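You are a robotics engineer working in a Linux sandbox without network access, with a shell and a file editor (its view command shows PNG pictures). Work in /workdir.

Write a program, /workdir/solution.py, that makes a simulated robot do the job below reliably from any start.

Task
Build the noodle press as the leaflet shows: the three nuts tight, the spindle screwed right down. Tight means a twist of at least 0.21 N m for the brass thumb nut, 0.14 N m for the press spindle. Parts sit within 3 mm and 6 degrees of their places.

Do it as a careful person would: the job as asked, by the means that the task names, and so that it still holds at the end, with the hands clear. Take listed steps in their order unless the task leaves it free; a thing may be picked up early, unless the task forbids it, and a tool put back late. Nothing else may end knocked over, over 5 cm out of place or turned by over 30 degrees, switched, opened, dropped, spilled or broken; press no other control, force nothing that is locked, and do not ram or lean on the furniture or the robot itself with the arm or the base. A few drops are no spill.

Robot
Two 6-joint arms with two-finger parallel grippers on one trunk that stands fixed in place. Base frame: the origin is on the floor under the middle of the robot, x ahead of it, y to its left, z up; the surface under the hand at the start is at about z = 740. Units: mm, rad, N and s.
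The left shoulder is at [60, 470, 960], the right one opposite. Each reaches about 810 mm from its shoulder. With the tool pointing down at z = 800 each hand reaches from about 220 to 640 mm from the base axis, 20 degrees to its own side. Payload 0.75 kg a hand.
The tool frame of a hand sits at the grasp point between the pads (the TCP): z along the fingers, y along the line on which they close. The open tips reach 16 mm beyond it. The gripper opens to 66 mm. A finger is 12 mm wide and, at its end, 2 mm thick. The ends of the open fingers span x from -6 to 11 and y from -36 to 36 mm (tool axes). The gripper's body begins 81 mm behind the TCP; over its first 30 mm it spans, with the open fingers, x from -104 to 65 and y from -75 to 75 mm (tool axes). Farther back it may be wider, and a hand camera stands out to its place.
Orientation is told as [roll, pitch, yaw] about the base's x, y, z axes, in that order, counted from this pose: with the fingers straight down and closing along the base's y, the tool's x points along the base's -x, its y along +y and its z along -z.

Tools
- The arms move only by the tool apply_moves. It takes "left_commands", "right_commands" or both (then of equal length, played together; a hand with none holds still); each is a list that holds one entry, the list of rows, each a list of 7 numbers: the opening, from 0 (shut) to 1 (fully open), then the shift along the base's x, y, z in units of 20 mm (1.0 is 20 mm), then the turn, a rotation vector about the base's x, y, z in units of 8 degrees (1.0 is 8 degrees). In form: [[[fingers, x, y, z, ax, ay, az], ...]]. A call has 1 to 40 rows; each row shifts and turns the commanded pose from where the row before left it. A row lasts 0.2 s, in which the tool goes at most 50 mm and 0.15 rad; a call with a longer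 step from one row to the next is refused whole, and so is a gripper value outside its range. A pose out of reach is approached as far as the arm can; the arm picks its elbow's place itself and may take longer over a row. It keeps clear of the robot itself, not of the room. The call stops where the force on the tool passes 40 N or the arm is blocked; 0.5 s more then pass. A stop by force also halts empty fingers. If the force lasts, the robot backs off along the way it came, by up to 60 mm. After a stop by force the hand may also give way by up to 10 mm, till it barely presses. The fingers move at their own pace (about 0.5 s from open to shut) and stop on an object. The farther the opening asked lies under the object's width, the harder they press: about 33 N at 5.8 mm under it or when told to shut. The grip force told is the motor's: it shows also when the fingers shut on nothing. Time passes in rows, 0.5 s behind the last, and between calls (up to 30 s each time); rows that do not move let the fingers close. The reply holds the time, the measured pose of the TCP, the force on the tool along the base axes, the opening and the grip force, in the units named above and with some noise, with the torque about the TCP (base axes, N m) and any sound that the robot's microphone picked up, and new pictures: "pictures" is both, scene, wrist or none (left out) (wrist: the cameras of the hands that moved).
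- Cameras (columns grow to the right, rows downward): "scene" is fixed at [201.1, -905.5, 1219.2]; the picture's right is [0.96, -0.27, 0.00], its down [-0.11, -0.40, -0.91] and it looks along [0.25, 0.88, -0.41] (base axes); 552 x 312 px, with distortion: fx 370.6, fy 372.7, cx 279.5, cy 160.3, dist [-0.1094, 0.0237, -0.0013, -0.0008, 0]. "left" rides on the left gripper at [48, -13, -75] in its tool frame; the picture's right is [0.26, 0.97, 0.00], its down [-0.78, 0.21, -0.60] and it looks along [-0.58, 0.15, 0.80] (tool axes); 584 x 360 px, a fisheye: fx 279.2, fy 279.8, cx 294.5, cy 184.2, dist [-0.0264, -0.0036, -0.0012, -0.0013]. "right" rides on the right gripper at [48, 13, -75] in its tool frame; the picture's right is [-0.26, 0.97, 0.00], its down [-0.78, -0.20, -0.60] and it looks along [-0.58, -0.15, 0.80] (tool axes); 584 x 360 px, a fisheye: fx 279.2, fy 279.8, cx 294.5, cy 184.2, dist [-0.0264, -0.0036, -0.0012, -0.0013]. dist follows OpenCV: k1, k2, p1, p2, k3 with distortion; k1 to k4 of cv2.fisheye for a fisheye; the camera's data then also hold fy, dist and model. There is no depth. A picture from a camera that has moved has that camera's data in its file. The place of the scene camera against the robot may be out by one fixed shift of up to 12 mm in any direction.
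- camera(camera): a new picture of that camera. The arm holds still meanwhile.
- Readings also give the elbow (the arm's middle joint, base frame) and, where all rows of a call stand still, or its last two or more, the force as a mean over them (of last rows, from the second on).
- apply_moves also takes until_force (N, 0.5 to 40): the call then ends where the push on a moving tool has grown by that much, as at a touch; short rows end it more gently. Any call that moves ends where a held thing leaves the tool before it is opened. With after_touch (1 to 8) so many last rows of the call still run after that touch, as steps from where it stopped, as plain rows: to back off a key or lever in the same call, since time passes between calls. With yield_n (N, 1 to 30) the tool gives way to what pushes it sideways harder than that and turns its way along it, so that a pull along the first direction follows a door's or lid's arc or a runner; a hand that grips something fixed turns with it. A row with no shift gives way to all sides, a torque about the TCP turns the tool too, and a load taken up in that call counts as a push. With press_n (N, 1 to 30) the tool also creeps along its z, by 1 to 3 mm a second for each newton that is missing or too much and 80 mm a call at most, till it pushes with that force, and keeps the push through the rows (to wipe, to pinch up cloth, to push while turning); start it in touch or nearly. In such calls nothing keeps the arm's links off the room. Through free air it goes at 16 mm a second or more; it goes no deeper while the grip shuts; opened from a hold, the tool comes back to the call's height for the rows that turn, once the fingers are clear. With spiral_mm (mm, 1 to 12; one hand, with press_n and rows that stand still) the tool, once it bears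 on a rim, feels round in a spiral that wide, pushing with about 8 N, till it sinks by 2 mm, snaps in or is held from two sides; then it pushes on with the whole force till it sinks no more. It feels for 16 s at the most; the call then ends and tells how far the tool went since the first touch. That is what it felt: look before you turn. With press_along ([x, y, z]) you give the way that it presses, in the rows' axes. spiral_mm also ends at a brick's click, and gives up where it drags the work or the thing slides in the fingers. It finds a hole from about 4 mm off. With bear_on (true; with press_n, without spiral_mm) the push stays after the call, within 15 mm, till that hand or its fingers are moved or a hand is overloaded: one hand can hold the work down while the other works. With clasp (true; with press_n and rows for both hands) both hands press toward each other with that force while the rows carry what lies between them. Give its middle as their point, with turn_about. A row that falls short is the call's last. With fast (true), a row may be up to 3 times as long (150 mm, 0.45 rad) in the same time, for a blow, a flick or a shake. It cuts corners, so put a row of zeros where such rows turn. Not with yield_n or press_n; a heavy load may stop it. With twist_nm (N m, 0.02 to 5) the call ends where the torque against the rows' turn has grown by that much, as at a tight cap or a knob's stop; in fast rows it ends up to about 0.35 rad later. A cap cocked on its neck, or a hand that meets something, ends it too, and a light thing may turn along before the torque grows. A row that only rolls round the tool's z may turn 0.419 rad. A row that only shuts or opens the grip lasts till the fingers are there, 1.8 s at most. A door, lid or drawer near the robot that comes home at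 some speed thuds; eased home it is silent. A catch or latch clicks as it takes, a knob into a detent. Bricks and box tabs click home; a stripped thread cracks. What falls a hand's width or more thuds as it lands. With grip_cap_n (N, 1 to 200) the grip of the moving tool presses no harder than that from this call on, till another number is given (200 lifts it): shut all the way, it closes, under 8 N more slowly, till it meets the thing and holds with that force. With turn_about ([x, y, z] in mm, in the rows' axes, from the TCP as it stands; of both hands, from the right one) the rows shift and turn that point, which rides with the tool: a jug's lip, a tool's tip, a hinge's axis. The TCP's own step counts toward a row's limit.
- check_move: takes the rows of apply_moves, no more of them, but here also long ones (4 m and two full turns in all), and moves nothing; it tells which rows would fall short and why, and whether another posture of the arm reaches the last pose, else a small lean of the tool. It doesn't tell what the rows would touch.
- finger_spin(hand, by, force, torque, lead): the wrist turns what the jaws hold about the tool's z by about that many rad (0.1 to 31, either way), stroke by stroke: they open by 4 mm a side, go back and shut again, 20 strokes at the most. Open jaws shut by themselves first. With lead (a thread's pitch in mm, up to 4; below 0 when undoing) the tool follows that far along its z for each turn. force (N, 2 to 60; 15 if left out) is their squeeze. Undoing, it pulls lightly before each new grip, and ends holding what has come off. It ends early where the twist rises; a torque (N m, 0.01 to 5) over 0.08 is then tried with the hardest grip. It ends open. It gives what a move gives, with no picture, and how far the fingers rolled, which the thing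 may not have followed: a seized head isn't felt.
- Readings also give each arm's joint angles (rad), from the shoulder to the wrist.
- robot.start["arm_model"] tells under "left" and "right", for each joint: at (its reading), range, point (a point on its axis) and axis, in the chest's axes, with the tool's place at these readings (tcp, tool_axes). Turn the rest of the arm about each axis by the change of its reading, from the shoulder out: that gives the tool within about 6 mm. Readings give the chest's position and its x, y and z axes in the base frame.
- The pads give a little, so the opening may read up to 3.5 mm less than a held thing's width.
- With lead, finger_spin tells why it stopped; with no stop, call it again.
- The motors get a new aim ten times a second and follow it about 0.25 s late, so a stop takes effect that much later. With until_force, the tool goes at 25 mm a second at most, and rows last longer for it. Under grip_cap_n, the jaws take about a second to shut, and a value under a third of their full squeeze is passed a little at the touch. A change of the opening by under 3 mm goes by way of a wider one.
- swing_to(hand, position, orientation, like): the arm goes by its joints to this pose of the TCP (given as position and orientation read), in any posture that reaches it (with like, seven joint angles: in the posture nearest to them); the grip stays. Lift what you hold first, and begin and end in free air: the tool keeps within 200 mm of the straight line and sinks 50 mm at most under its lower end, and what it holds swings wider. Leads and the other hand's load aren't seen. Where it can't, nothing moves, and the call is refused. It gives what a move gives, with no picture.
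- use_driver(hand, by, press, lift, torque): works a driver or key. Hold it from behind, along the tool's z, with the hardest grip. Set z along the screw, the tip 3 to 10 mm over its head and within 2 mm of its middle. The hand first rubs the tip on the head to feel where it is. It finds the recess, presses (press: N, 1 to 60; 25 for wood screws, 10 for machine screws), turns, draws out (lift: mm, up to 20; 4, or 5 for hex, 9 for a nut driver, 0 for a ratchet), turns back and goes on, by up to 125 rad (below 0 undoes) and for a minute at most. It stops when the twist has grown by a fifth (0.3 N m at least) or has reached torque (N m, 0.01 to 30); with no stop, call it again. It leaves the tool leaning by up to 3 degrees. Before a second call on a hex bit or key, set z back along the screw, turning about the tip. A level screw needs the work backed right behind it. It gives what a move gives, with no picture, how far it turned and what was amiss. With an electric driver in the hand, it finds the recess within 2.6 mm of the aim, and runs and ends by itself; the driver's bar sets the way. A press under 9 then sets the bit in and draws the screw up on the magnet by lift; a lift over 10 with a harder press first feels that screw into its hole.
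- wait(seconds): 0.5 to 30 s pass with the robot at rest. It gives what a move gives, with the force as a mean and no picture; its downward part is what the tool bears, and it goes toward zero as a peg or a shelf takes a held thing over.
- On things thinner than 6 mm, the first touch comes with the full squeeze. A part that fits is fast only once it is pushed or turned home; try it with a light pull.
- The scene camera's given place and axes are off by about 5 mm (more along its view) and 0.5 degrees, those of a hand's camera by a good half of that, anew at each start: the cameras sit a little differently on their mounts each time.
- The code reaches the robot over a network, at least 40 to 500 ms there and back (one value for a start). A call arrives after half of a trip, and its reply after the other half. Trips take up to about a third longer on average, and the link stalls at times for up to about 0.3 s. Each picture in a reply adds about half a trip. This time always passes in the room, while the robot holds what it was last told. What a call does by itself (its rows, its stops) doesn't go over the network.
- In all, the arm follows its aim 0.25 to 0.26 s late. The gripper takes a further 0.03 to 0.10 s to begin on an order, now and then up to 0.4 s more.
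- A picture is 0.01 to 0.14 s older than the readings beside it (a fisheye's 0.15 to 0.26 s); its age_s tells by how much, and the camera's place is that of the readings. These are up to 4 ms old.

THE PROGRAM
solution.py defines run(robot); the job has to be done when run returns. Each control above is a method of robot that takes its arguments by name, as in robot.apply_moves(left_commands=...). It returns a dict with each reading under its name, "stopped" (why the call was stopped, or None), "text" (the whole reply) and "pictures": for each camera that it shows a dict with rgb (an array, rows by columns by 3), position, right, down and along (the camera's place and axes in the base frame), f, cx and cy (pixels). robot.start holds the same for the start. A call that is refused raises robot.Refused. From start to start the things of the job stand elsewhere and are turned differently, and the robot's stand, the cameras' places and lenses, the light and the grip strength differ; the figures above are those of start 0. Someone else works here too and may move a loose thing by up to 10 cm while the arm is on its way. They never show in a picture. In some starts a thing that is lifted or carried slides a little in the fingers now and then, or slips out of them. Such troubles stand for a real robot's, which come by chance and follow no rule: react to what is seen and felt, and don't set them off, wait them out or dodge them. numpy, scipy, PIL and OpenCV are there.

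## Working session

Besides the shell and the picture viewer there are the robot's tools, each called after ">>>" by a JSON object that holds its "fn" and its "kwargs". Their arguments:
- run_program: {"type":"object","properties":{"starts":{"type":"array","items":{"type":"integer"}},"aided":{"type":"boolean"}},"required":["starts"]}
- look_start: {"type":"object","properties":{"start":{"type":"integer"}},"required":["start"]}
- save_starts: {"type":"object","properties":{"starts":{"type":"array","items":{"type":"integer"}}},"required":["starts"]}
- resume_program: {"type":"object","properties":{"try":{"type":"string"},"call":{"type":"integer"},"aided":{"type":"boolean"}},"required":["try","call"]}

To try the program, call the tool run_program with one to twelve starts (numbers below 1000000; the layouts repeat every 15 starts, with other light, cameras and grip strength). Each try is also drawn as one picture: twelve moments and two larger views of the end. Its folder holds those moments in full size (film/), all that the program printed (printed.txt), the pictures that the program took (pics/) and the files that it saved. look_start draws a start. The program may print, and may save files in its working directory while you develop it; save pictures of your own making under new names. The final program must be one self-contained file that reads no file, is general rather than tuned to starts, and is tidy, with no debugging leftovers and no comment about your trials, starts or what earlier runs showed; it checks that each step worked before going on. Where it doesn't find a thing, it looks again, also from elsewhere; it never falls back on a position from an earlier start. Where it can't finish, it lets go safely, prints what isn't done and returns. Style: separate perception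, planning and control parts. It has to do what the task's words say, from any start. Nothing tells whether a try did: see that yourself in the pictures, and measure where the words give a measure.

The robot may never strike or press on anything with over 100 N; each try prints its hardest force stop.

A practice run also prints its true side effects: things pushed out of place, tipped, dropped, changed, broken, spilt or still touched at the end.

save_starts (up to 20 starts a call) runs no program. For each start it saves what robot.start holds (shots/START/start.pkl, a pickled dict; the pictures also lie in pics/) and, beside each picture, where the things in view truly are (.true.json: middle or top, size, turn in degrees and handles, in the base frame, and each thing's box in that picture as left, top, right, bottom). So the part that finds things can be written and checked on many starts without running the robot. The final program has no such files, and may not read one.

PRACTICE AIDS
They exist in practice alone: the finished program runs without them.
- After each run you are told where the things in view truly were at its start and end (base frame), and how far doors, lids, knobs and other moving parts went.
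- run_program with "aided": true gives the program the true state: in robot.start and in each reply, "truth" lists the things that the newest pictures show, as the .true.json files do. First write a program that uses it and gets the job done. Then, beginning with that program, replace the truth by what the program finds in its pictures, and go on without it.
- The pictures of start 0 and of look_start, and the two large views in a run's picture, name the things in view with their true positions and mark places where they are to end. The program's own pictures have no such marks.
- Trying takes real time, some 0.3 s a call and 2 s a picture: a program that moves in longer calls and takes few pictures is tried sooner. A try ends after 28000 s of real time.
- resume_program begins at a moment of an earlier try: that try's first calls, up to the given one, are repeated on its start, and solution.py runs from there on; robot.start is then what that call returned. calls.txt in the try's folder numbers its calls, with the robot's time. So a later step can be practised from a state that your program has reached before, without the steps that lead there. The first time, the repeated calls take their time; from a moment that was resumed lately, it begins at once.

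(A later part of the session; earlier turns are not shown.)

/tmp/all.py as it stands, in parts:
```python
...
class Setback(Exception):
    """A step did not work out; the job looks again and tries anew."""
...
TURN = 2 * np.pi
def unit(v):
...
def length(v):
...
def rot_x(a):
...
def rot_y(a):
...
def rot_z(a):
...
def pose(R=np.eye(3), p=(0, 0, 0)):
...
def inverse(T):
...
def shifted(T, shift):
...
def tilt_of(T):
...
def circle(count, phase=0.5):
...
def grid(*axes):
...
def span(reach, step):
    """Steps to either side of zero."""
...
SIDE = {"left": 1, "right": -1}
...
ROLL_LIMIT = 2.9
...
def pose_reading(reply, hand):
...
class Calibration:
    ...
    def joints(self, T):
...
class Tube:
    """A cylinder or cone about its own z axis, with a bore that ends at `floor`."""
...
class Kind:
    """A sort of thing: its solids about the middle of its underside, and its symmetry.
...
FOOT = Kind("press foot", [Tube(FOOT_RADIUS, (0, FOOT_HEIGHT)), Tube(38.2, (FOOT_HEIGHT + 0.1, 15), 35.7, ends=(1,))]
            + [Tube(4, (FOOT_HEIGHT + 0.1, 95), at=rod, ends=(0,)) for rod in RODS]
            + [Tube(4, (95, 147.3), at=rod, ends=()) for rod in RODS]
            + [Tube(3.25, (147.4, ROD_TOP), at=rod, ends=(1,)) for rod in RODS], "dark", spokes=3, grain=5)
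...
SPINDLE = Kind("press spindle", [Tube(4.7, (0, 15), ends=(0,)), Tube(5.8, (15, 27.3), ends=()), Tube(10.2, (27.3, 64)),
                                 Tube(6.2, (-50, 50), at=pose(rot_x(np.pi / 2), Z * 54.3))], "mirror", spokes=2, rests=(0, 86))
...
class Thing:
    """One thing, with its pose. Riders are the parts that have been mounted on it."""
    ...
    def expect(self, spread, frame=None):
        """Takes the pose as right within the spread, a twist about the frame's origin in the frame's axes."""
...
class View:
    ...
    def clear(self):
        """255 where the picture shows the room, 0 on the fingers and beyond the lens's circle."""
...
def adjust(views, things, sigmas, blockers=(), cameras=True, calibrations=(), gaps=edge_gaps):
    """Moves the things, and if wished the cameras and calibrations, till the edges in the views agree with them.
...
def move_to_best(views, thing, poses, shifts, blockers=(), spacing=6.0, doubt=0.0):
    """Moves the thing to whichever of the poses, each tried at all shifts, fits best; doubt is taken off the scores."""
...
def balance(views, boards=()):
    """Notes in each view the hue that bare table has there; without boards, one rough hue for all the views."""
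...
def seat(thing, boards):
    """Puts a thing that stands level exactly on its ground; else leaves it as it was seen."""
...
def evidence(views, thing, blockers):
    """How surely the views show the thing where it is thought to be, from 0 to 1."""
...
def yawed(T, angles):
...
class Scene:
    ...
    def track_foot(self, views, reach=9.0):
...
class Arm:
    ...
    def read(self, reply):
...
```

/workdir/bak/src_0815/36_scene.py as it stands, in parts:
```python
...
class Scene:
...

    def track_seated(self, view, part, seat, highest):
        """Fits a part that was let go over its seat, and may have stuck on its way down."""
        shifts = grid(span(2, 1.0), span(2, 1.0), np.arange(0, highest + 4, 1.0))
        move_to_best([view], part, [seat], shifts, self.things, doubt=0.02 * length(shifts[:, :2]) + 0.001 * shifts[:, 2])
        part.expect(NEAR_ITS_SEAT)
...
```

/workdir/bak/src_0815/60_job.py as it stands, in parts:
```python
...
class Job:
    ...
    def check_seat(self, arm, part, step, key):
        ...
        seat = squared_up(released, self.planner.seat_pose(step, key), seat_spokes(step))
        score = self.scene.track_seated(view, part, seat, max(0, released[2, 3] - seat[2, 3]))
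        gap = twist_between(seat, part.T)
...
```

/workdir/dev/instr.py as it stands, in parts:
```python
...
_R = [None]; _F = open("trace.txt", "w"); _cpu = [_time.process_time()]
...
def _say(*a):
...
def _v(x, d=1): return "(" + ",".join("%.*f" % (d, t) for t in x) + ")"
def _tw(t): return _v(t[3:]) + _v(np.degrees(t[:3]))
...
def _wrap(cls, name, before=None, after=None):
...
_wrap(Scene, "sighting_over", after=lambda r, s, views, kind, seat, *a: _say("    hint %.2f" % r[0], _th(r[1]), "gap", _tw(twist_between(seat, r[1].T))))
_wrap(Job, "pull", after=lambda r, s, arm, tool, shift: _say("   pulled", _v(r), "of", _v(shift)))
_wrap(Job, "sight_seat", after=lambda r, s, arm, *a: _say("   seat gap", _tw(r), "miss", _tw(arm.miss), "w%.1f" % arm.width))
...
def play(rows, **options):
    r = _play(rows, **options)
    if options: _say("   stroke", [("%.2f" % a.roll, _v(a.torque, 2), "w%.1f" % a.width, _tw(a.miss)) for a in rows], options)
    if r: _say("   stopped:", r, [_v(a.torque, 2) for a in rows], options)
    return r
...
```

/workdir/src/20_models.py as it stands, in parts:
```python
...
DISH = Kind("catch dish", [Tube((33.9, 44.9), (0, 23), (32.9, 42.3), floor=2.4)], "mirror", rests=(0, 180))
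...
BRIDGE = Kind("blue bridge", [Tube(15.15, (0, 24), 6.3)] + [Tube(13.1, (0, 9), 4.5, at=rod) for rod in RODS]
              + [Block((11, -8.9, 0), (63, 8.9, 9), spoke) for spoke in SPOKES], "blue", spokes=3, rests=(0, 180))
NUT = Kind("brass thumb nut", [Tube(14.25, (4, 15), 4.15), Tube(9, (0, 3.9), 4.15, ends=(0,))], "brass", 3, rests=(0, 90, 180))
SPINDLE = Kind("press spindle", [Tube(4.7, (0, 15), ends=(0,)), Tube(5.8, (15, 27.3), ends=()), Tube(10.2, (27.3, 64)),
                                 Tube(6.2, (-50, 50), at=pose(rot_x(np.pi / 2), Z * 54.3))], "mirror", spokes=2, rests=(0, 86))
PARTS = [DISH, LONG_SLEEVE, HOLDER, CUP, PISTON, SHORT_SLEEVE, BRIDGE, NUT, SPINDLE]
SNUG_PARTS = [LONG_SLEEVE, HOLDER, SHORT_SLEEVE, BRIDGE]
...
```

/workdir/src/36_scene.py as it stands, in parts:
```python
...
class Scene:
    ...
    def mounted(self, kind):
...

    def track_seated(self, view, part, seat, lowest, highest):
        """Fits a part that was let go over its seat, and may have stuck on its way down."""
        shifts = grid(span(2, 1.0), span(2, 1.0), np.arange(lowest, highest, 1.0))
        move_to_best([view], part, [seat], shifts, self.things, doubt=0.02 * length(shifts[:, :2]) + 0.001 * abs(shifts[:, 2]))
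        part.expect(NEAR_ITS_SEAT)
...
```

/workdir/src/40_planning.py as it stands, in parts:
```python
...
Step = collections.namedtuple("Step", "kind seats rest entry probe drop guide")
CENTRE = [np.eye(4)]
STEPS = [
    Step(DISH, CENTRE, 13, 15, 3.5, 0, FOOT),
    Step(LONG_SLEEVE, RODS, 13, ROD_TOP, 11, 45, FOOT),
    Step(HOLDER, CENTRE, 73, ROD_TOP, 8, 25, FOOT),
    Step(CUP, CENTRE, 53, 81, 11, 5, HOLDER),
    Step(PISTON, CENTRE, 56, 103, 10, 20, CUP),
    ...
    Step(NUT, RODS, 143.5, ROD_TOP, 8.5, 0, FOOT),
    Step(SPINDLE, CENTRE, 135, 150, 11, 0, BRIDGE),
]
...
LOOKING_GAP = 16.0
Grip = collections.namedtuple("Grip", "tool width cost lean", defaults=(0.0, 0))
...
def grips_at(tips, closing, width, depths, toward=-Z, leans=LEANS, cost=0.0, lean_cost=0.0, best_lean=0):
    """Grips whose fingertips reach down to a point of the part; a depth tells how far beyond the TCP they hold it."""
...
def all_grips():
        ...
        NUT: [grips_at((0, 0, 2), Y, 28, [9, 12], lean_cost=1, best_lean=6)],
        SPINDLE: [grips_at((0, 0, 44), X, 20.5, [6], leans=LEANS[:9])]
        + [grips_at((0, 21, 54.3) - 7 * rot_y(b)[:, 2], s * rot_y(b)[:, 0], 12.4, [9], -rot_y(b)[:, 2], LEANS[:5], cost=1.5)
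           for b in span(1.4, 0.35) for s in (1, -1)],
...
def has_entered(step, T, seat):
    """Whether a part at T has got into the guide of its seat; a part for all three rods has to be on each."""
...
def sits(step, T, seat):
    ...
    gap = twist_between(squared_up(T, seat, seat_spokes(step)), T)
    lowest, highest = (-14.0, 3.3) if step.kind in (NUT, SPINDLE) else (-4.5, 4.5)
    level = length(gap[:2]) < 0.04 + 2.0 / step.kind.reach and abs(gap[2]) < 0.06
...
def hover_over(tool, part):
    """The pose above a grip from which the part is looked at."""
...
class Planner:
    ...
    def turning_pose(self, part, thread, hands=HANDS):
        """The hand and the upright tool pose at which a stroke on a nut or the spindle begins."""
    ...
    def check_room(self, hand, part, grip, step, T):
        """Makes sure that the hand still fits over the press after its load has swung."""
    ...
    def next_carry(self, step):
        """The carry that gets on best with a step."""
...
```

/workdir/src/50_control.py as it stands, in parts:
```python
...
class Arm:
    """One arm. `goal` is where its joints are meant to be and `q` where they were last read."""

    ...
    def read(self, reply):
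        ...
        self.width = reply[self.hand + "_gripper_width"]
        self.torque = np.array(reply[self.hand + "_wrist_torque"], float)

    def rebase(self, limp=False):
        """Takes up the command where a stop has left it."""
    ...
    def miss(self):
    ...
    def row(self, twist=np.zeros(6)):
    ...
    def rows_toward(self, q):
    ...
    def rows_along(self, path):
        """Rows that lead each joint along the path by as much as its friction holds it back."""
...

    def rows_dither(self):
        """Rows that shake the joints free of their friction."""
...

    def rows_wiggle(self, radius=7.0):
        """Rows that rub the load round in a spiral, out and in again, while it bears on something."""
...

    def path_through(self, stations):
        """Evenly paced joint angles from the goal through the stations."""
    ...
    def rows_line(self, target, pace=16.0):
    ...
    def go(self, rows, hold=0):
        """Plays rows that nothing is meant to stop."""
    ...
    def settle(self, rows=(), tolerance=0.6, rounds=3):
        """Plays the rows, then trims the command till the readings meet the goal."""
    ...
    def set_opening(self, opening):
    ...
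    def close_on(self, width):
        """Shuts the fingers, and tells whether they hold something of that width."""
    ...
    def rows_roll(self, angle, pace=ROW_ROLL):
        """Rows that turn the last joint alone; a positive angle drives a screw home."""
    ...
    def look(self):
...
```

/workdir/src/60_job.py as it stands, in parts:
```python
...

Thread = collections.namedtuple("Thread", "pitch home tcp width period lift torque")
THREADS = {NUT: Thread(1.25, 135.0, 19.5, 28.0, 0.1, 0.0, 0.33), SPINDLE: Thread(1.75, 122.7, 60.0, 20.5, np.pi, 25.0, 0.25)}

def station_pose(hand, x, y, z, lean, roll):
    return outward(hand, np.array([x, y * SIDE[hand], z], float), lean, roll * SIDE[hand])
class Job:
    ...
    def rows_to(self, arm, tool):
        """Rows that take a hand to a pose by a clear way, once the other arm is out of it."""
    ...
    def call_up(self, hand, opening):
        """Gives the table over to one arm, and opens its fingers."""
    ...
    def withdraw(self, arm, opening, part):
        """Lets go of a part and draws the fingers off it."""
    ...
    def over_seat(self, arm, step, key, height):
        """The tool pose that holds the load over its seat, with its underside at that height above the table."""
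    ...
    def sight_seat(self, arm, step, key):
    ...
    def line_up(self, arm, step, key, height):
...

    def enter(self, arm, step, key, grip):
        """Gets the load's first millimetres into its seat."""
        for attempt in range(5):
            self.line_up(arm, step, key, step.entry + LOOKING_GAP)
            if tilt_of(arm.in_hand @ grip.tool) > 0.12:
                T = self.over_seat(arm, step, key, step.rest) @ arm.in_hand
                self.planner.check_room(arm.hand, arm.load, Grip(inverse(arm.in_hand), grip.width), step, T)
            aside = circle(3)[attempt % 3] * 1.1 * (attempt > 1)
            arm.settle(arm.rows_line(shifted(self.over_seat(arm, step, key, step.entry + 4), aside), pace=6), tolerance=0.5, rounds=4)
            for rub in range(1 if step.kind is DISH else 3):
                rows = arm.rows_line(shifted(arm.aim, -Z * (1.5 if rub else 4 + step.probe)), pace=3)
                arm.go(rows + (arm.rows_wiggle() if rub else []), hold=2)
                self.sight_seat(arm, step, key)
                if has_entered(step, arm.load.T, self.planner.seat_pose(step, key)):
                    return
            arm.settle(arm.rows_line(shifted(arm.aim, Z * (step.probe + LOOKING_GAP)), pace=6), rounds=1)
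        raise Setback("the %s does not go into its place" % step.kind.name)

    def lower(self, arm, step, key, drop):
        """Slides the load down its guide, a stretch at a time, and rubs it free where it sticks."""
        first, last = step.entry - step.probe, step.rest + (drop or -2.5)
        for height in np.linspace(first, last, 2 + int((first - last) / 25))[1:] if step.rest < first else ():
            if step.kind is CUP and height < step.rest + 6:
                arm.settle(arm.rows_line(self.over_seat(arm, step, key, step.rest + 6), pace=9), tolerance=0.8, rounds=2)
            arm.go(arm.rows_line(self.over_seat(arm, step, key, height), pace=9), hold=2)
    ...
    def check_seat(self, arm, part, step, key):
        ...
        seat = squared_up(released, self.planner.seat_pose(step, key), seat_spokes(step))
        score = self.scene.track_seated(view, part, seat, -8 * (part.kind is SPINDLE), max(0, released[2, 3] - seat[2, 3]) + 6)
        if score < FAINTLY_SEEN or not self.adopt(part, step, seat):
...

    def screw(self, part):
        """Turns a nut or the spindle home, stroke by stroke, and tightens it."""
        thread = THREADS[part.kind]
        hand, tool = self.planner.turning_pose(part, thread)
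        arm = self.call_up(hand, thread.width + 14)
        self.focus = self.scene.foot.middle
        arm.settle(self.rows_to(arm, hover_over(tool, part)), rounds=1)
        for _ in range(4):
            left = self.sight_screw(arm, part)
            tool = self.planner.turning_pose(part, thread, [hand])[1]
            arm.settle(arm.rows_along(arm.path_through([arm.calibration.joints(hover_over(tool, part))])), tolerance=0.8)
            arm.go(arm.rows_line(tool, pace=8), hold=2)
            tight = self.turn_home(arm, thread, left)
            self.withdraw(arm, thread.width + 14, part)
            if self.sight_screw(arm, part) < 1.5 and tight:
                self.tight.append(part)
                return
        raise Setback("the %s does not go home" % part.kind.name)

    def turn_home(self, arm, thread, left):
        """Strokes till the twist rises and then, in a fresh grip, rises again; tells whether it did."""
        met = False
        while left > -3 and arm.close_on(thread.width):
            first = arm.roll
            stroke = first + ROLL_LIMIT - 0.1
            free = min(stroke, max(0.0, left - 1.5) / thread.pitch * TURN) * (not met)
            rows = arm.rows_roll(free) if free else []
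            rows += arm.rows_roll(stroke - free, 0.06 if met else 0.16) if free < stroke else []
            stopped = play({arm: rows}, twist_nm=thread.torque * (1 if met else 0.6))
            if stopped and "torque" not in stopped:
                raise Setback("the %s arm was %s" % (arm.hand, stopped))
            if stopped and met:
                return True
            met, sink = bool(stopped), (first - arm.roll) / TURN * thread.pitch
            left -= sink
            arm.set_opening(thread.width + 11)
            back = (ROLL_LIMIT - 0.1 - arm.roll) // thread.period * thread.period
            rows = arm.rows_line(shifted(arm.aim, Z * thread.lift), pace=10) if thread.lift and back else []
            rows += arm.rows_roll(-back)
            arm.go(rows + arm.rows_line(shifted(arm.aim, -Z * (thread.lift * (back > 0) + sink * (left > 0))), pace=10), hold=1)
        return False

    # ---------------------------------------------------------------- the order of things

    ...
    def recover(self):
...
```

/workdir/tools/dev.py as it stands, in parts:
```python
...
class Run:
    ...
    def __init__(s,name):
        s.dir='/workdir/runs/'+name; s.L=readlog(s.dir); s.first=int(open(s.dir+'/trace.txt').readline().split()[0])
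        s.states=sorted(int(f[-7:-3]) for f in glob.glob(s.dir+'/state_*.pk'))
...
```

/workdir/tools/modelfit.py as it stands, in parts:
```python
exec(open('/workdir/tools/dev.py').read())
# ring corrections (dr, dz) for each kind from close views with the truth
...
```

```bash
cd /workdir; cat > /tmp/v.py <<'EOF'
exec(open('/workdir/tools/dev.py').read())
import re
R=Run('017_start51'); T=open(R.dir+'/trace.txt').read(); ims=[]
for n in (787,793,805,847,851,908):
    S,C=R.state(n); v=R.view(n,C); t=near_truth(v,SPINDLE,np.zeros(3)); print(n,t)
    part=truething(t); part.T=shifted(part.T,[3.5,3.5,0]); S.loose=[part]; S.foot.riders=[p for p in S.foot.riders if p.kind is not SPINDLE]
    balance([v],S.boards)
    move_to_best([v],part,yawed(part.T,span(.06,.02)),grid(span(4,1),span(4,1),span(2,1)),S.things); part.expect([.03,.03,.03,3,3,3]); adjust([v],[part],(3,2,1.5,1,1),S.things,cameras=False)
    print(part.middle-truemid(t),evidence([v],part,S.things))
    ims.append(crop(v,part.middle+Z*8,100,2,[part],5)); 
    ims.append(crop(v,part.middle+Z*8,100,2,[]))
sheet(ims,4,'sp')
EOF
python /tmp/v.py; python tools/modelfit.py 017_start51 | cut -c1-400
```

```text
787 {'name': 'press spindle', 'centre': [523.0, -200.0, 782.0], 'size': [22.0, 100.0, 64.0], 'yaw': -92.0, 'tilt': 0, 'foot_top_z': [750.0, 814.0]}
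[ 5.25  4.55 -0.49] 0.6507704550236455
793 {'name': 'press spindle', 'centre': [329.0, -32.0, 933.0], 'size': [22.0, 100.0, 64.0], 'yaw': -35.0, 'tilt': 2, 'foot_top_z': [901.0, 965.0]}
[3.06 2.79 1.49] 0.6640347917930798
805 {'name': 'press spindle', 'centre': [332.0, -31.0, 938.0], 'size': [22.0, 100.0, 64.0], 'yaw': -34.0, 'tilt': 1, 'foot_top_z': [905.0, 971.0]}
[1.83 2.14 2.42] 0.6516703178131044
847 {'name': 'press spindle', 'centre': [331.0, -31.0, 913.0], 'size': [22.0, 100.0, 64.0], 'yaw': -28.0, 'tilt': 1, 'foot_top_z': [880.0, 945.0]}
[2.35 2.65 1.86] 0.6453776201496529
851 {'name': 'press spindle', 'centre': [330.0, -32.0, 903.0], 'size': [22.0, 100.0, 64.0], 'yaw': -28.0, 'tilt': 0, 'foot_top_z': [871.0, 935.0]}
[3.31 2.73 2.08] 0.641052059534621
908 {'name': 'press spindle', 'centre': [330.0, -32.0, 894.0], 'size': [22.0, 100.0, 64.0], 'yaw': -15.0, 'tilt': 0, 'foot_top_z': [862.0, 926.0]}
[3.87 3.02 1.35] 0.621474301908295
blue bridge 29 ray/z bias [-0.42  0.45] sd [0.41 0.39] rb6.3:+0.08(0.05) ro13.1:+0.08(0.04) ro15.15:-0.01(0.03) w:-0.00(0.02) z0.0:+0.48(0.19) z9.0:+0.50(0.18) z24.0:+0.07(0.19)
brass thumb nut 52 ray/z bias [-0.85  0.96] sd [0.72 0.62] rb4.15:+0.08(0.02) ro14.25:+0.03(0.03) z4.0:+0.54(0.22) z15.0:+0.68(0.20)
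press spindle 15 ray/z bias [-2.33  1.67] sd [0.74 0.65] ro4.7:+0.14(0.14) ro6.2:+0.23(0.02) ro10.2:+0.07(0.03) z-50.0:+0.22(0.20) z27.3:-1.01(0.23) z50.0:+0.80(0.13) z64.0:+0.37(0.13)
```

View /workdir/view/sp.png

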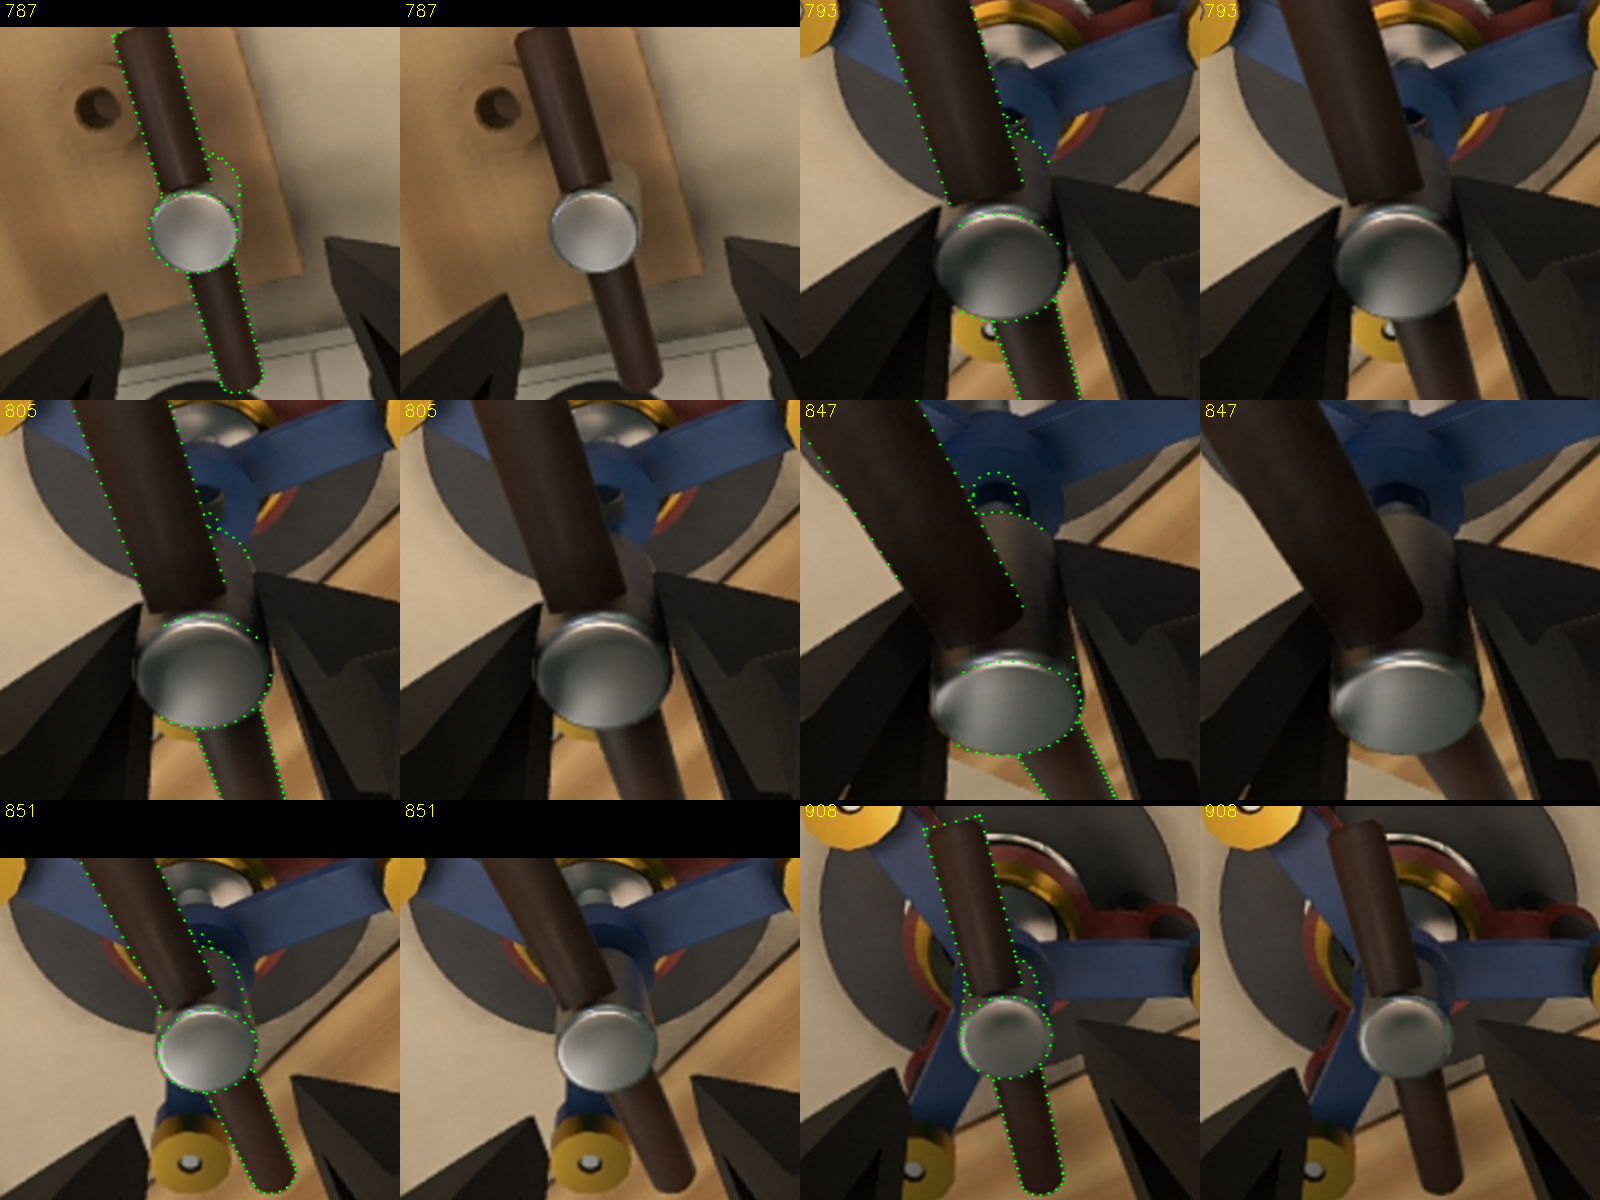

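```bash
cd /workdir; cat > /tmp/spfit.py <<'EOF'
exec(open('/workdir/tools/dev.py').read())
import re
from scipy.optimize import minimize
R=Run('017_start51'); T=open(R.dir+'/trace.txt').read()
calls=sorted({int(m) for m in re.findall(r'(?m)^ *(\d+) +\S+ +(?:held|seated|screw) \S+ press spindle',T)}); data=[]
for n in calls:
    S,C=R.state(n); v=R.view(n,C); t=near_truth(v,SPINDLE,np.zeros(3)); ft=near_truth(v,FOOT,np.zeros(3))
    S.foot.riders=[p for p in S.foot.riders if p.kind is not SPINDLE]
    part=truething(t); part.T=shifted(part.T,truemid(t)-part.middle+[3.7,3.5,0]); S.loose=[part]
    S.track_foot([v]); off=S.foot.middle-truemid(ft)-[0,0,.7]
    part.T=shifted(part.T,truemid(t)-part.middle+off); data.append((n,v,S,part.T,t))
def make(hr,ch,cr,rr,hz,hl,lo):
    return Kind("press spindle", [Tube(4.8, (0, 15), ends=(0,)), Tube(5.8, (15, lo), ends=()), Tube(hr, (lo, 64-ch)),Tube(cr,(64-ch+.1,64),ends=(1,)),
                                 Tube(rr, (-hl, hl), at=pose(rot_x(np.pi / 2), Z * hz))], "mirror", spokes=2, rests=(0, 86))
def test(p,show=False):
    k=make(*p); out=[]
    for n,v,S,T0,t in data[::2]:
        part=Thing(k,T0); S.loose=[part]; m0=part.middle; part.expect([.04,.04,.03,3,3,3]); adjust([v],[part],(4,3,2,1.5,1,1),S.things,cameras=False)
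        d=part.middle-m0; out.append([evidence([v],part,S.things),d@unit(m0-v.eye),*d,np.degrees(tilt_of(part.T))-t['tilt']])
    out=np.array(out); print(np.round(p,2),out.mean(0),out.std(0),flush=True)
for p in [(10.2,.2,10.1,6.2,54.3,50,27.3),(10.9,1.2,9.8,6.5,54.3,50,28),(10.9,1.2,9.8,6.5,55,50,28),(10.9,1.2,9.8,6.5,56,50,28),(10.9,1.2,9.8,6.5,53,50,28),(10.9,1.2,9.8,6.3,55,50,28),(10.9,2,9.2,6.5,55,50,28),(10.9,1.2,9.8,6.5,55,50,26),(10.9,1.2,9.8,6.5,55,50,30),(10.9,1.2,10.3,6.5,55,50,28),(10.7,.8,10.,6.5,55,50,28)]: test(p)
EOF
OPENBLAS_NUM_THREADS=1 python /tmp/spfit.py
```

```text
[10.2  0.2 10.1  6.2 54.3 50.  27.3] [ 0.64 -2.5  -0.75 -1.28  2.09  0.7 ] [0.03 0.69 0.44 0.64 0.67 1.65]
[10.9  1.2  9.8  6.5 54.3 50.  28. ] [ 0.63 -0.18 -0.1  -0.01  0.18 -0.  ] [0.04 0.96 0.23 0.6  0.89 0.8 ]
[10.9  1.2  9.8  6.5 55.  50.  28. ] [ 0.6   0.3  -0.02  0.07 -0.3   0.18] [0.06 0.94 0.29 0.58 0.87 1.  ]
[10.9  1.2  9.8  6.5 56.  50.  28. ] [ 0.56  0.99  0.17  0.41 -0.87 -0.09] [0.06 0.92 0.3  0.46 0.94 1.15]
[10.9  1.2  9.8  6.5 53.  50.  28. ] [ 0.66 -1.04 -0.12 -0.27  1.05 -0.06] [0.03 0.93 0.22 0.72 0.83 0.58]
[10.9  1.2  9.8  6.3 55.  50.  28. ] [ 0.62 -0.88 -0.43 -0.42  0.71  0.35] [0.05 0.61 0.31 0.39 0.61 1.2 ]
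[10.9  2.   9.2  6.5 55.  50.  28. ] [ 0.57  0.    0.01 -0.12 -0.03  0.45] [0.07 0.73 0.21 0.55 0.67 1.21]
[10.9  1.2  9.8  6.5 55.  50.  26. ] [ 0.6   0.59  0.27  0.13 -0.49  0.18] [0.06 1.   0.41 0.65 0.9  0.93]
[10.9  1.2  9.8  6.5 55.  50.  30. ] [ 0.6  -0.07 -0.36 -0.2  -0.12  0.48] [0.05 1.07 0.27 0.73 0.91 0.96]
[10.9  1.2 10.3  6.5 55.  50.  28. ] [ 0.62  0.38  0.18 -0.   -0.34  0.29] [0.04 0.9  0.26 0.61 0.86 1.17]
[10.7  0.8 10.   6.5 55.  50.  28. ] [ 0.62 -0.07 -0.14 -0.05  0.02  0.18] [0.04 1.02 0.2  0.63 0.96 1.1 ]
```

```bash
cd /workdir; sed -i '$d' /tmp/spfit.py; cat >> /tmp/spfit.py <<'EOF'
for p in [(10.9,1.0,10.1,6.5,53,50,28),(10.9,1.0,10.1,6.5,52,50,28),(10.9,1.0,10.1,6.65,53,50,28),(10.9,1.0,10.1,6.8,52,50,28),(11,.7,10.3,6.5,53,50,27),(11,.7,10.3,6.6,53,50,28),(11,.7,10.3,6.5,53.5,50,28),(11,1.2,10.3,6.5,53.5,50,27.5),(11,1.2,10.6,6.5,53.5,50,27.5),(11,1.2,10.3,6.5,53.5,49.3,27.5),(11,1.2,10.3,6.4,54,50,27.5)]: test(p)
EOF
OPENBLAS_NUM_THREADS=1 python /tmp/spfit.py
```

```text
[10.9  1.  10.1  6.5 53.  50.  28. ] [ 0.66 -0.89 -0.13 -0.14  0.91 -0.15] [0.03 0.91 0.21 0.71 0.81 0.41]
[10.9  1.  10.1  6.5 52.  50.  28. ] [ 0.63 -1.42 -0.07 -0.23  1.5  -0.14] [0.06 0.8  0.27 0.66 0.72 0.67]
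[10.9   1.   10.1   6.65 53.   50.   28.  ] [ 0.65 -0.22  0.11  0.13  0.33 -0.09] [0.02 1.26 0.24 0.88 1.09 0.43]
[10.9  1.  10.1  6.8 52.  50.  28. ] [ 0.61 -0.01  0.46  0.32  0.3   0.02] [0.06 1.45 0.34 0.94 1.29 0.73]
[11.   0.7 10.3  6.5 53.  50.  27. ] [ 0.65 -0.5   0.16 -0.05  0.6  -0.13] [0.04 0.92 0.29 0.68 0.82 0.73]
[11.   0.7 10.3  6.6 53.  50.  28. ] [ 0.65 -0.11  0.15  0.2   0.24 -0.02] [0.03 1.17 0.35 0.83 1.02 0.78]
[11.   0.7 10.3  6.5 53.5 50.  28. ] [ 0.65 -0.36 -0.04  0.01  0.39 -0.12] [0.03 1.02 0.34 0.75 0.89 0.49]
[11.   1.2 10.3  6.5 53.5 50.  27.5] [ 0.63 -0.42  0.08 -0.07  0.47 -0.15] [0.04 0.89 0.26 0.73 0.8  0.59]
[11.   1.2 10.6  6.5 53.5 50.  27.5] [ 0.63 -0.26  0.24 -0.12  0.33  0.05] [0.03 0.9  0.28 0.72 0.81 0.69]
[11.   1.2 10.3  6.5 53.5 49.3 27.5] [ 0.62 -0.64  0.11 -0.1   0.72  0.1 ] [0.03 0.77 0.26 0.8  0.67 0.86]
[11.   1.2 10.3  6.4 54.  50.  27.5] [ 0.63 -0.69  0.04 -0.4   0.66  0.34] [0.03 0.8  0.29 0.71 0.73 1.06]
```

```bash
cd /workdir; cat > /tmp/e3.py <<'EOF'
exec(open('/workdir/tools/ed.py').read())
edit('20_models.py',
(("SPINDLE = Kind(","PARTS = ["),'''SPINDLE = Kind("press spindle", [Tube(4.8, (0, 15), ends=(0,)), Tube(5.8, (15, 28), ends=()), Tube(10.9, (28, 63)), Tube(10.1, (63.1, 64), ends=(1,)),
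                                 Tube(6.5, (-50, 50), at=pose(rot_x(np.pi / 2), Z * 53.6))], "mirror", spokes=2, rests=(0, 86))
'''))
edit('40_planning.py',
("Step(SPINDLE, CENTRE, 135, 150, 11, 0, BRIDGE)","Step(SPINDLE, CENTRE, 131, 150, 11, 0, BRIDGE)"),
("grips_at((0, 0, 44), X, 20.5, [6]","grips_at((0, 0, 42), X, 21.8, [6]"),
("grips_at((0, 21, 54.3) - 7 * rot_y(b)[:, 2], s * rot_y(b)[:, 0], 12.4,","grips_at((0, 21, 53.6) - 7 * rot_y(b)[:, 2], s * rot_y(b)[:, 0], 13,"),
("(-14.0, 3.3) if","(-12.0, 3.3) if"),
)
edit('50_control.py',
('''    def rows_dither(self):''','''    def rows_rest(self):
        """Rows that drop that lead, so that a shake leaves the joints where they are."""
        return self.rows_toward(self.goal)

    def rows_dither(self):'''),
(("    def rows_wiggle","    def path_through"),'''    def rows_wiggle(self, radius=10.5):
        """Rows that rub the load round in a spiral, out and in again, while it bears on something."""
        rows = self.rows_rest()
        centre = self.command[:3, 3]
        for t in np.linspace(0, 1, 25)[1:]:
            point = centre + radius * math.sin(np.pi * t) ** 0.6 * rot_z(3 * TURN * t)[:, 0]
            rows.append(self.row(np.r_[0, 0, 0, point - self.command[:3, 3]]))
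        return rows

'''),
('''        self.torque = np.array(reply[self.hand + "_wrist_torque"], float)
''','''        self.twist = -float(np.dot(reply[self.hand + "_wrist_torque"], pose_reading(reply, self.hand)[:3, 2]))
'''),
('''"""One arm. `goal` is where its joints are meant to be and `q` where they were last read."""''',
'''"""One arm. `goal` is where its joints are meant to be, `q` where they were read, `twist` the torque against driving a screw."""'''),
)
edit('60_job.py',
(("Thread = collections","def station_pose"),'''# The heights are those of the part's underside above the table when it is home, and of the TCP above that underside.
Thread = collections.namedtuple("Thread", "pitch home tcp width opening period lift twist")
THREADS = {NUT: Thread(1.25, 135.0, 21.0, 28.0, 48.0, 0.1, 0.0, 0.32), SPINDLE: Thread(1.5, 122.0, 58.0, 21.8, 38.0, np.pi, 29.0, 0.24)}


'''),
(("    def enter(","    def lower("),'''    def enter(self, arm, step, key, grip):
        """Gets the load's first millimetres into its seat."""
        for attempt in range(5):
            self.line_up(arm, step, key, step.entry + LOOKING_GAP)
            if tilt_of(arm.in_hand @ grip.tool) > 0.12:
                T = self.over_seat(arm, step, key, step.rest) @ arm.in_hand
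                self.planner.check_room(arm.hand, arm.load, Grip(inverse(arm.in_hand), grip.width), step, T)
            aside = circle(3)[attempt % 3] * 1.1 * (attempt > 1)
            arm.settle(arm.rows_line(shifted(self.over_seat(arm, step, key, step.entry + 7), aside), pace=6), tolerance=0.6, rounds=4)
            for rubs in range(1 if step.kind is DISH else 3):
                arm.go(self.rows_rub(arm, step, key) if rubs else arm.rows_line(shifted(arm.aim, -Z * (7 + step.probe)), pace=3), hold=2)
                self.sight_seat(arm, step, key)
                if has_entered(step, arm.load.T, self.planner.seat_pose(step, key)):
                    return
            arm.settle(arm.rows_line(shifted(arm.aim, Z * (step.probe + LOOKING_GAP)), pace=6), rounds=1)
        raise Setback("the %s does not go into its place" % step.kind.name)

    def rows_rub(self, arm, step, key):
        """Rows that ease off, rub the load lightly round on what blocks it, and push it on."""
        target = self.over_seat(arm, step, key, step.entry - step.probe - 1)
        eased_off = shifted(target, Z * max(0.0, arm.tool[2, 3] - 4.5 - target[2, 3]))
        return arm.rows_line(eased_off) + arm.rows_wiggle() + arm.rows_line(target, pace=3)

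'''),
("self.scene.track_seated(view, part, seat, -8 * (part.kind is SPINDLE), max","self.scene.track_seated(view, part, seat, max"),
(("    def screw(","    # ---------------------------------------------------------------- the order"),'''    def screw(self, part):
        """Turns a nut or the spindle home and tightens it."""
        thread = THREADS[part.kind]
        hand, tool = self.planner.turning_pose(part, thread)
        arm = self.call_up(hand, thread.opening)
        self.focus = self.scene.foot.middle
        arm.settle(self.rows_to(arm, hover_over(tool, part)), rounds=1)
        left = self.sight_screw(arm, part)
        for _ in range(3):
            tool = self.planner.turning_pose(part, thread, [hand])[1]
            arm.settle(arm.rows_along(arm.path_through([arm.calibration.joints(hover_over(tool, part))])), tolerance=1.0)
            self.straddle(arm, arm.rows_line(tool, pace=8))
            twist = self.tighten(arm, thread) if self.turn_home(arm, thread, left) else 0.0
            self.withdraw(arm, thread.opening, part)
            left = self.sight_screw(arm, part)
            if left < 2.6 and twist >= thread.twist:
                print("A %s is home, tightened with %.2f N m." % (part.kind.name, twist))
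                self.tight.append(part)
                return
        raise Setback("the %s does not go home" % part.kind.name)

    def straddle(self, arm, rows):
        """Brings the open fingers round a screw's head."""
        arm.go(rows + [arm.row()] + arm.rows_rest())
        if length(arm.miss[3:5]) > 3.0 or abs(arm.miss[5]) > 2.8:
            arm.settle(tolerance=1.3, rounds=3)

    def turn_home(self, arm, thread, left):
        """Turns stroke by stroke till the twist rises, and tells whether it did; ends with open fingers at a stroke's start."""
        met = False
        while not met and left > -5 and arm.close_on(thread.width):
            first, goal, trim = arm.roll, arm.goal, arm.trim
            stroke = first + ROLL_LIMIT - 0.1
            free = min(stroke, max(0.0, left - 1.5) / thread.pitch * TURN)
            rows = (arm.rows_roll(free) if free else []) + (arm.rows_roll(stroke - free, 0.2) if free < stroke else [])
            stopped = play({arm: rows}, twist_nm=0.6 * thread.twist)
            if stopped and "torque" not in stopped:
                raise Setback("the %s arm was %s" % (arm.hand, stopped))
            met, arm.goal, arm.trim = bool(stopped), np.r_[goal[:5], arm.goal[5]], trim
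            sink = (first - arm.roll) / TURN * thread.pitch
            arm.set_opening(thread.opening)
            back = (ROLL_LIMIT - 0.1 - arm.roll) // thread.period * thread.period
            lift = thread.lift * (back > 0)
            rows = arm.rows_line(shifted(arm.aim, Z * (lift - min(sink, max(left, 0.0)))), pace=12) + arm.rows_rest() + arm.rows_roll(-back)
            self.straddle(arm, rows + (arm.rows_line(shifted(arm.aim, -Z * lift), pace=12) if lift else []))
            left -= sink
        return met

    def tighten(self, arm, thread):
        """Winds on a little at a time; returns the twist that the screw bore, beyond the wrist's own friction."""
        arm.go(arm.rows_roll(0.06), hold=3)
        friction, twist = max(arm.twist, 0.0), 0.0
        if arm.close_on(thread.width):
            while twist < thread.twist and arm.roll > 0.3 - ROLL_LIMIT:
                arm.go(arm.rows_roll(np.clip(0.6 * (thread.twist - twist), 0.05, 0.2), 0.08), hold=3)
                twist = arm.twist - friction
        return twist

'''),
)
edit('36_scene.py',
("np.arange(lowest, highest, 1.0))","np.arange(0, highest, 1.0))"),
("def track_seated(self, view, part, seat, lowest, highest):","def track_seated(self, view, part, seat, highest):"),
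("+ 0.001 * abs(shifts[:, 2]))","+ 0.001 * shifts[:, 2])"),
)
edit('dev/instr.py',
('''_v(a.torque, 2), "w%.1f"''','''"%.2f" % a.twist, "w%.1f"'''),
('''[_v(a.torque, 2) for a in rows]''','''["%.2f" % a.twist for a in rows]'''),
('''_wrap(Job, "pull"''','''_wrap(Job, "tighten", before=lambda s, arm, *a: _TW.clear(), after=lambda r, s, arm, *a: _say("   tighten %.2f" % r, " ".join(_TW), "miss", _tw(arm.miss)))
_TW = []
_wrap(Arm, "read", after=lambda r, s, reply: _TW.append("%.2f:%.2f:%.1f" % (SIDE[s.hand] * s.q[5], s.twist, s.width)))
_wrap(Job, "pull"'''),
)
EOF
python /tmp/e3.py; cat > /tmp/hook.py <<'EOF'

def _HOOK(job):
    def run():
        S, P = job.scene, job.planner
        tighten = Job.tighten
        def more(self, arm, thread):
            t = tighten(self, arm, thread)
            _say("LOOK", [(x["yaw"], x["centre"]) for x in (arm.look() and _R[0].truth) if "nut" in x["name"] or "spindle" in x["name"]])
            for i in range(14):
                if arm.roll < -2.7: break
                rows = arm.rows_roll(0.1, 0.08) + [arm.row()] * 3
                r = arm.robot.apply_moves(**{arm.hand + "_commands": [rows]}); arm.read(r)
                _say("MORE %.2f %.2f tw %.2f w %.1f" % (arm.roll, SIDE[arm.hand] * arm.q[5], arm.twist, arm.width), _tw(arm.miss), [l for l in r["text"].split("\n") if "sound" in l or "crack" in l], r["stopped"])
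                if i % 3 == 2: _say("LOOK", [(x["yaw"], x["centre"]) for x in (arm.look() and _R[0].truth) if "nut" in x["name"] or "spindle" in x["name"]])
                if r["stopped"]: arm.rebase(True); break
            return t
        Job.tighten = more
        try: job.screw(S.mounted(NUT)[1])
        except Setback: job.recover()
        enter = Job.enter
        def trials(self, arm, step, key, grip):
            for off in [(0, 0), (2.2, 1.5), (-2.2, -1.5), (-1.5, 2.2), (1.5, -2.2)]:
                self.line_up(arm, step, key, step.entry + LOOKING_GAP)
                _say("TRIAL", off)
                seat_pose = P.seat_pose
                P.seat_pose = lambda s, k: shifted(seat_pose(s, k), (*off, 0))
                arm.settle(arm.rows_line(self.over_seat(arm, step, key, step.entry + 7), pace=6), tolerance=0.6, rounds=4)
                for rubs in range(3):
                    arm.go(self.rows_rub(arm, step, key) if rubs else arm.rows_line(shifted(arm.aim, -Z * (7 + step.probe)), pace=3), hold=2)
                    self.sight_seat(arm, step, key)
                    if has_entered(step, arm.load.T, seat_pose(step, key)): _say("IN after", rubs); break
                P.seat_pose = seat_pose
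                arm.settle(arm.rows_line(shifted(arm.aim, Z * (step.probe + LOOKING_GAP)), pace=6), rounds=1)
            enter(self, arm, step, key, grip)
        Job.enter = trials
        job.carry_out(P.next_carry(STEPS[-1]))
        job.screw(S.mounted(SPINDLE)[0])
    job.run = run
EOF
python tools/build.py dev 015_start51 563 +/tmp/hook.py; python -c "
exec(open('/workdir/tools/dev.py').read())
print(np.sin(np.pi*np.linspace(0,1,25))[-1])"
```

```text
2461 lines
1.2246467991473532e-16
```

>>> {"fn": "resume_program", "kwargs": {"try": "015_start51", "call": 563, "aided": true}}

```text
start 51: the program ran to its end; ended at 1819 s after 224 calls; force stops 0; side effects: none; picture: runs/018_start51/film.png
truly, at the start (base frame, mm): iron press foot middle [438.0, -53.0, 814.0], turned -5.0 degrees; catch dish middle [299.0, -321.0, 761.0], turned -119.0 degrees; long steel sleeve middle [323.0, 206.0, 780.0], turned 107.0 degrees; short black sleeve middle [391.0, 259.0, 772.0], turned -106.0 degrees; long steel sleeve middle [263.0, 156.0, 780.0], turned 84.0 degrees; short black sleeve middle [299.0, 39.0, 762.0], turned 131.0 degrees; long steel sleeve middle [342.0, 352.0, 780.0], turned 176.0 degrees; short black sleeve middle [333.0, 137.0, 772.0], turned -176.0 degrees; red cup holder middle [487.0, 262.0, 754.0], turned -90.0 degrees; brass noodle cup middle [438.0, -293.0, 775.0], turned -136.0 degrees; piston middle [275.0, 100.0, 781.0], turned -17.0 degrees; blue bridge middle [518.0, -453.0, 762.0], turned 154.0 degrees; brass thumb nut middle [516.0, 86.0, 757.0], turned 27.0 degrees; brass thumb nut middle [465.0, 117.0, 757.0], turned -90.0 degrees; brass thumb nut middle [378.0, 149.0, 757.0], turned -110.0 degrees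; press spindle middle [523.0, -200.0, 782.0], turned -92.0 degrees
truly, at the end (base frame, mm): iron press foot middle [322.0, -25.0, 814.0], turned -98.0 degrees; catch dish middle [323.0, -25.0, 764.0], turned 104.0 degrees; long steel sleeve middle [279.0, -81.0, 783.0], turned -61.0 degrees; short black sleeve middle [295.0, 39.0, 843.0], turned 178.0 degrees; long steel sleeve middle [391.0, -35.0, 783.0], turned 78.0 degrees; short black sleeve middle [278.0, -81.0, 843.0], turned 78.0 degrees; long steel sleeve middle [295.0, 40.0, 783.0], turned 68.0 degrees; short black sleeve middle [391.0, -36.0, 843.0], turned 112.0 degrees; red cup holder middle [315.0, -9.0, 817.0], turned 22.0 degrees; brass noodle cup middle [322.0, -26.0, 818.0], turned 50.0 degrees; piston middle [323.0, -26.0, 828.0], turned -127.0 degrees; blue bridge middle [311.0, -39.0, 878.0], turned 142.0 degrees; brass thumb nut middle [391.0, -35.0, 883.0], turned 151.0 degrees; brass thumb nut middle [295.0, 39.0, 891.0], turned -149.0 degrees; brass thumb nut middle [378.0, 149.0, 757.0], turned -110.0 degrees; press spindle middle [322.0, -25.0, 894.0], turned -80.0 degrees
A brass thumb nut is home, tightened with 0.36 N m.
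Traceback (most recent call last):
  File "solution.py", line 2418, in run
    job.run()
    ~~~~~~~^^
  File "solution.py", line 2460, in run
    job.screw(S.mounted(SPINDLE)[0])
    ~~~~~~~~~^^^^^^^^^^^^^^^^^^^^^^^
  File "solution.py", line 2360, in g
    r = f(*a, **k)
  File "solution.py", line 2176, in screw
    left = self.sight_screw(arm, part)
  File "solution.py", line 2154, in sight_screw
    self.find_foot_in(view)
    ~~~~~~~~~~~~~~~~~^^^^^^
  File "solution.py", line 1953, in find_foot_in
    raise Setback("the press foot is not where it was")
<run_path>.Setback: the press foot is not where it was
Traceback (most recent call last):
  File "solution.py", line 2418, in run
    job.run()
    ~~~~~~~^^
  File "solution.py", line 2460, in run
    job.screw(S.mounted(SPINDLE)[0])
    ~~~~~~~~~^^^^^^^^^^^^^^^^^^^^^^^
  File "solution.py", line 2360, in g
    r = f(*a, **k)
  File "solution.py", line 2176, in screw
    left = self.sight_screw(arm, part)
  File "solution.py", line 2154, in sight_screw
    self.find_foot_in(view)
    ~~~~~~~~~~~~~~~~~^^^^^^
  File "solution.py", line 1953, in find_foot_in
    raise Setback("the press foot is not where it was")
<run_path>.Setback: the press foot is not where it was
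```

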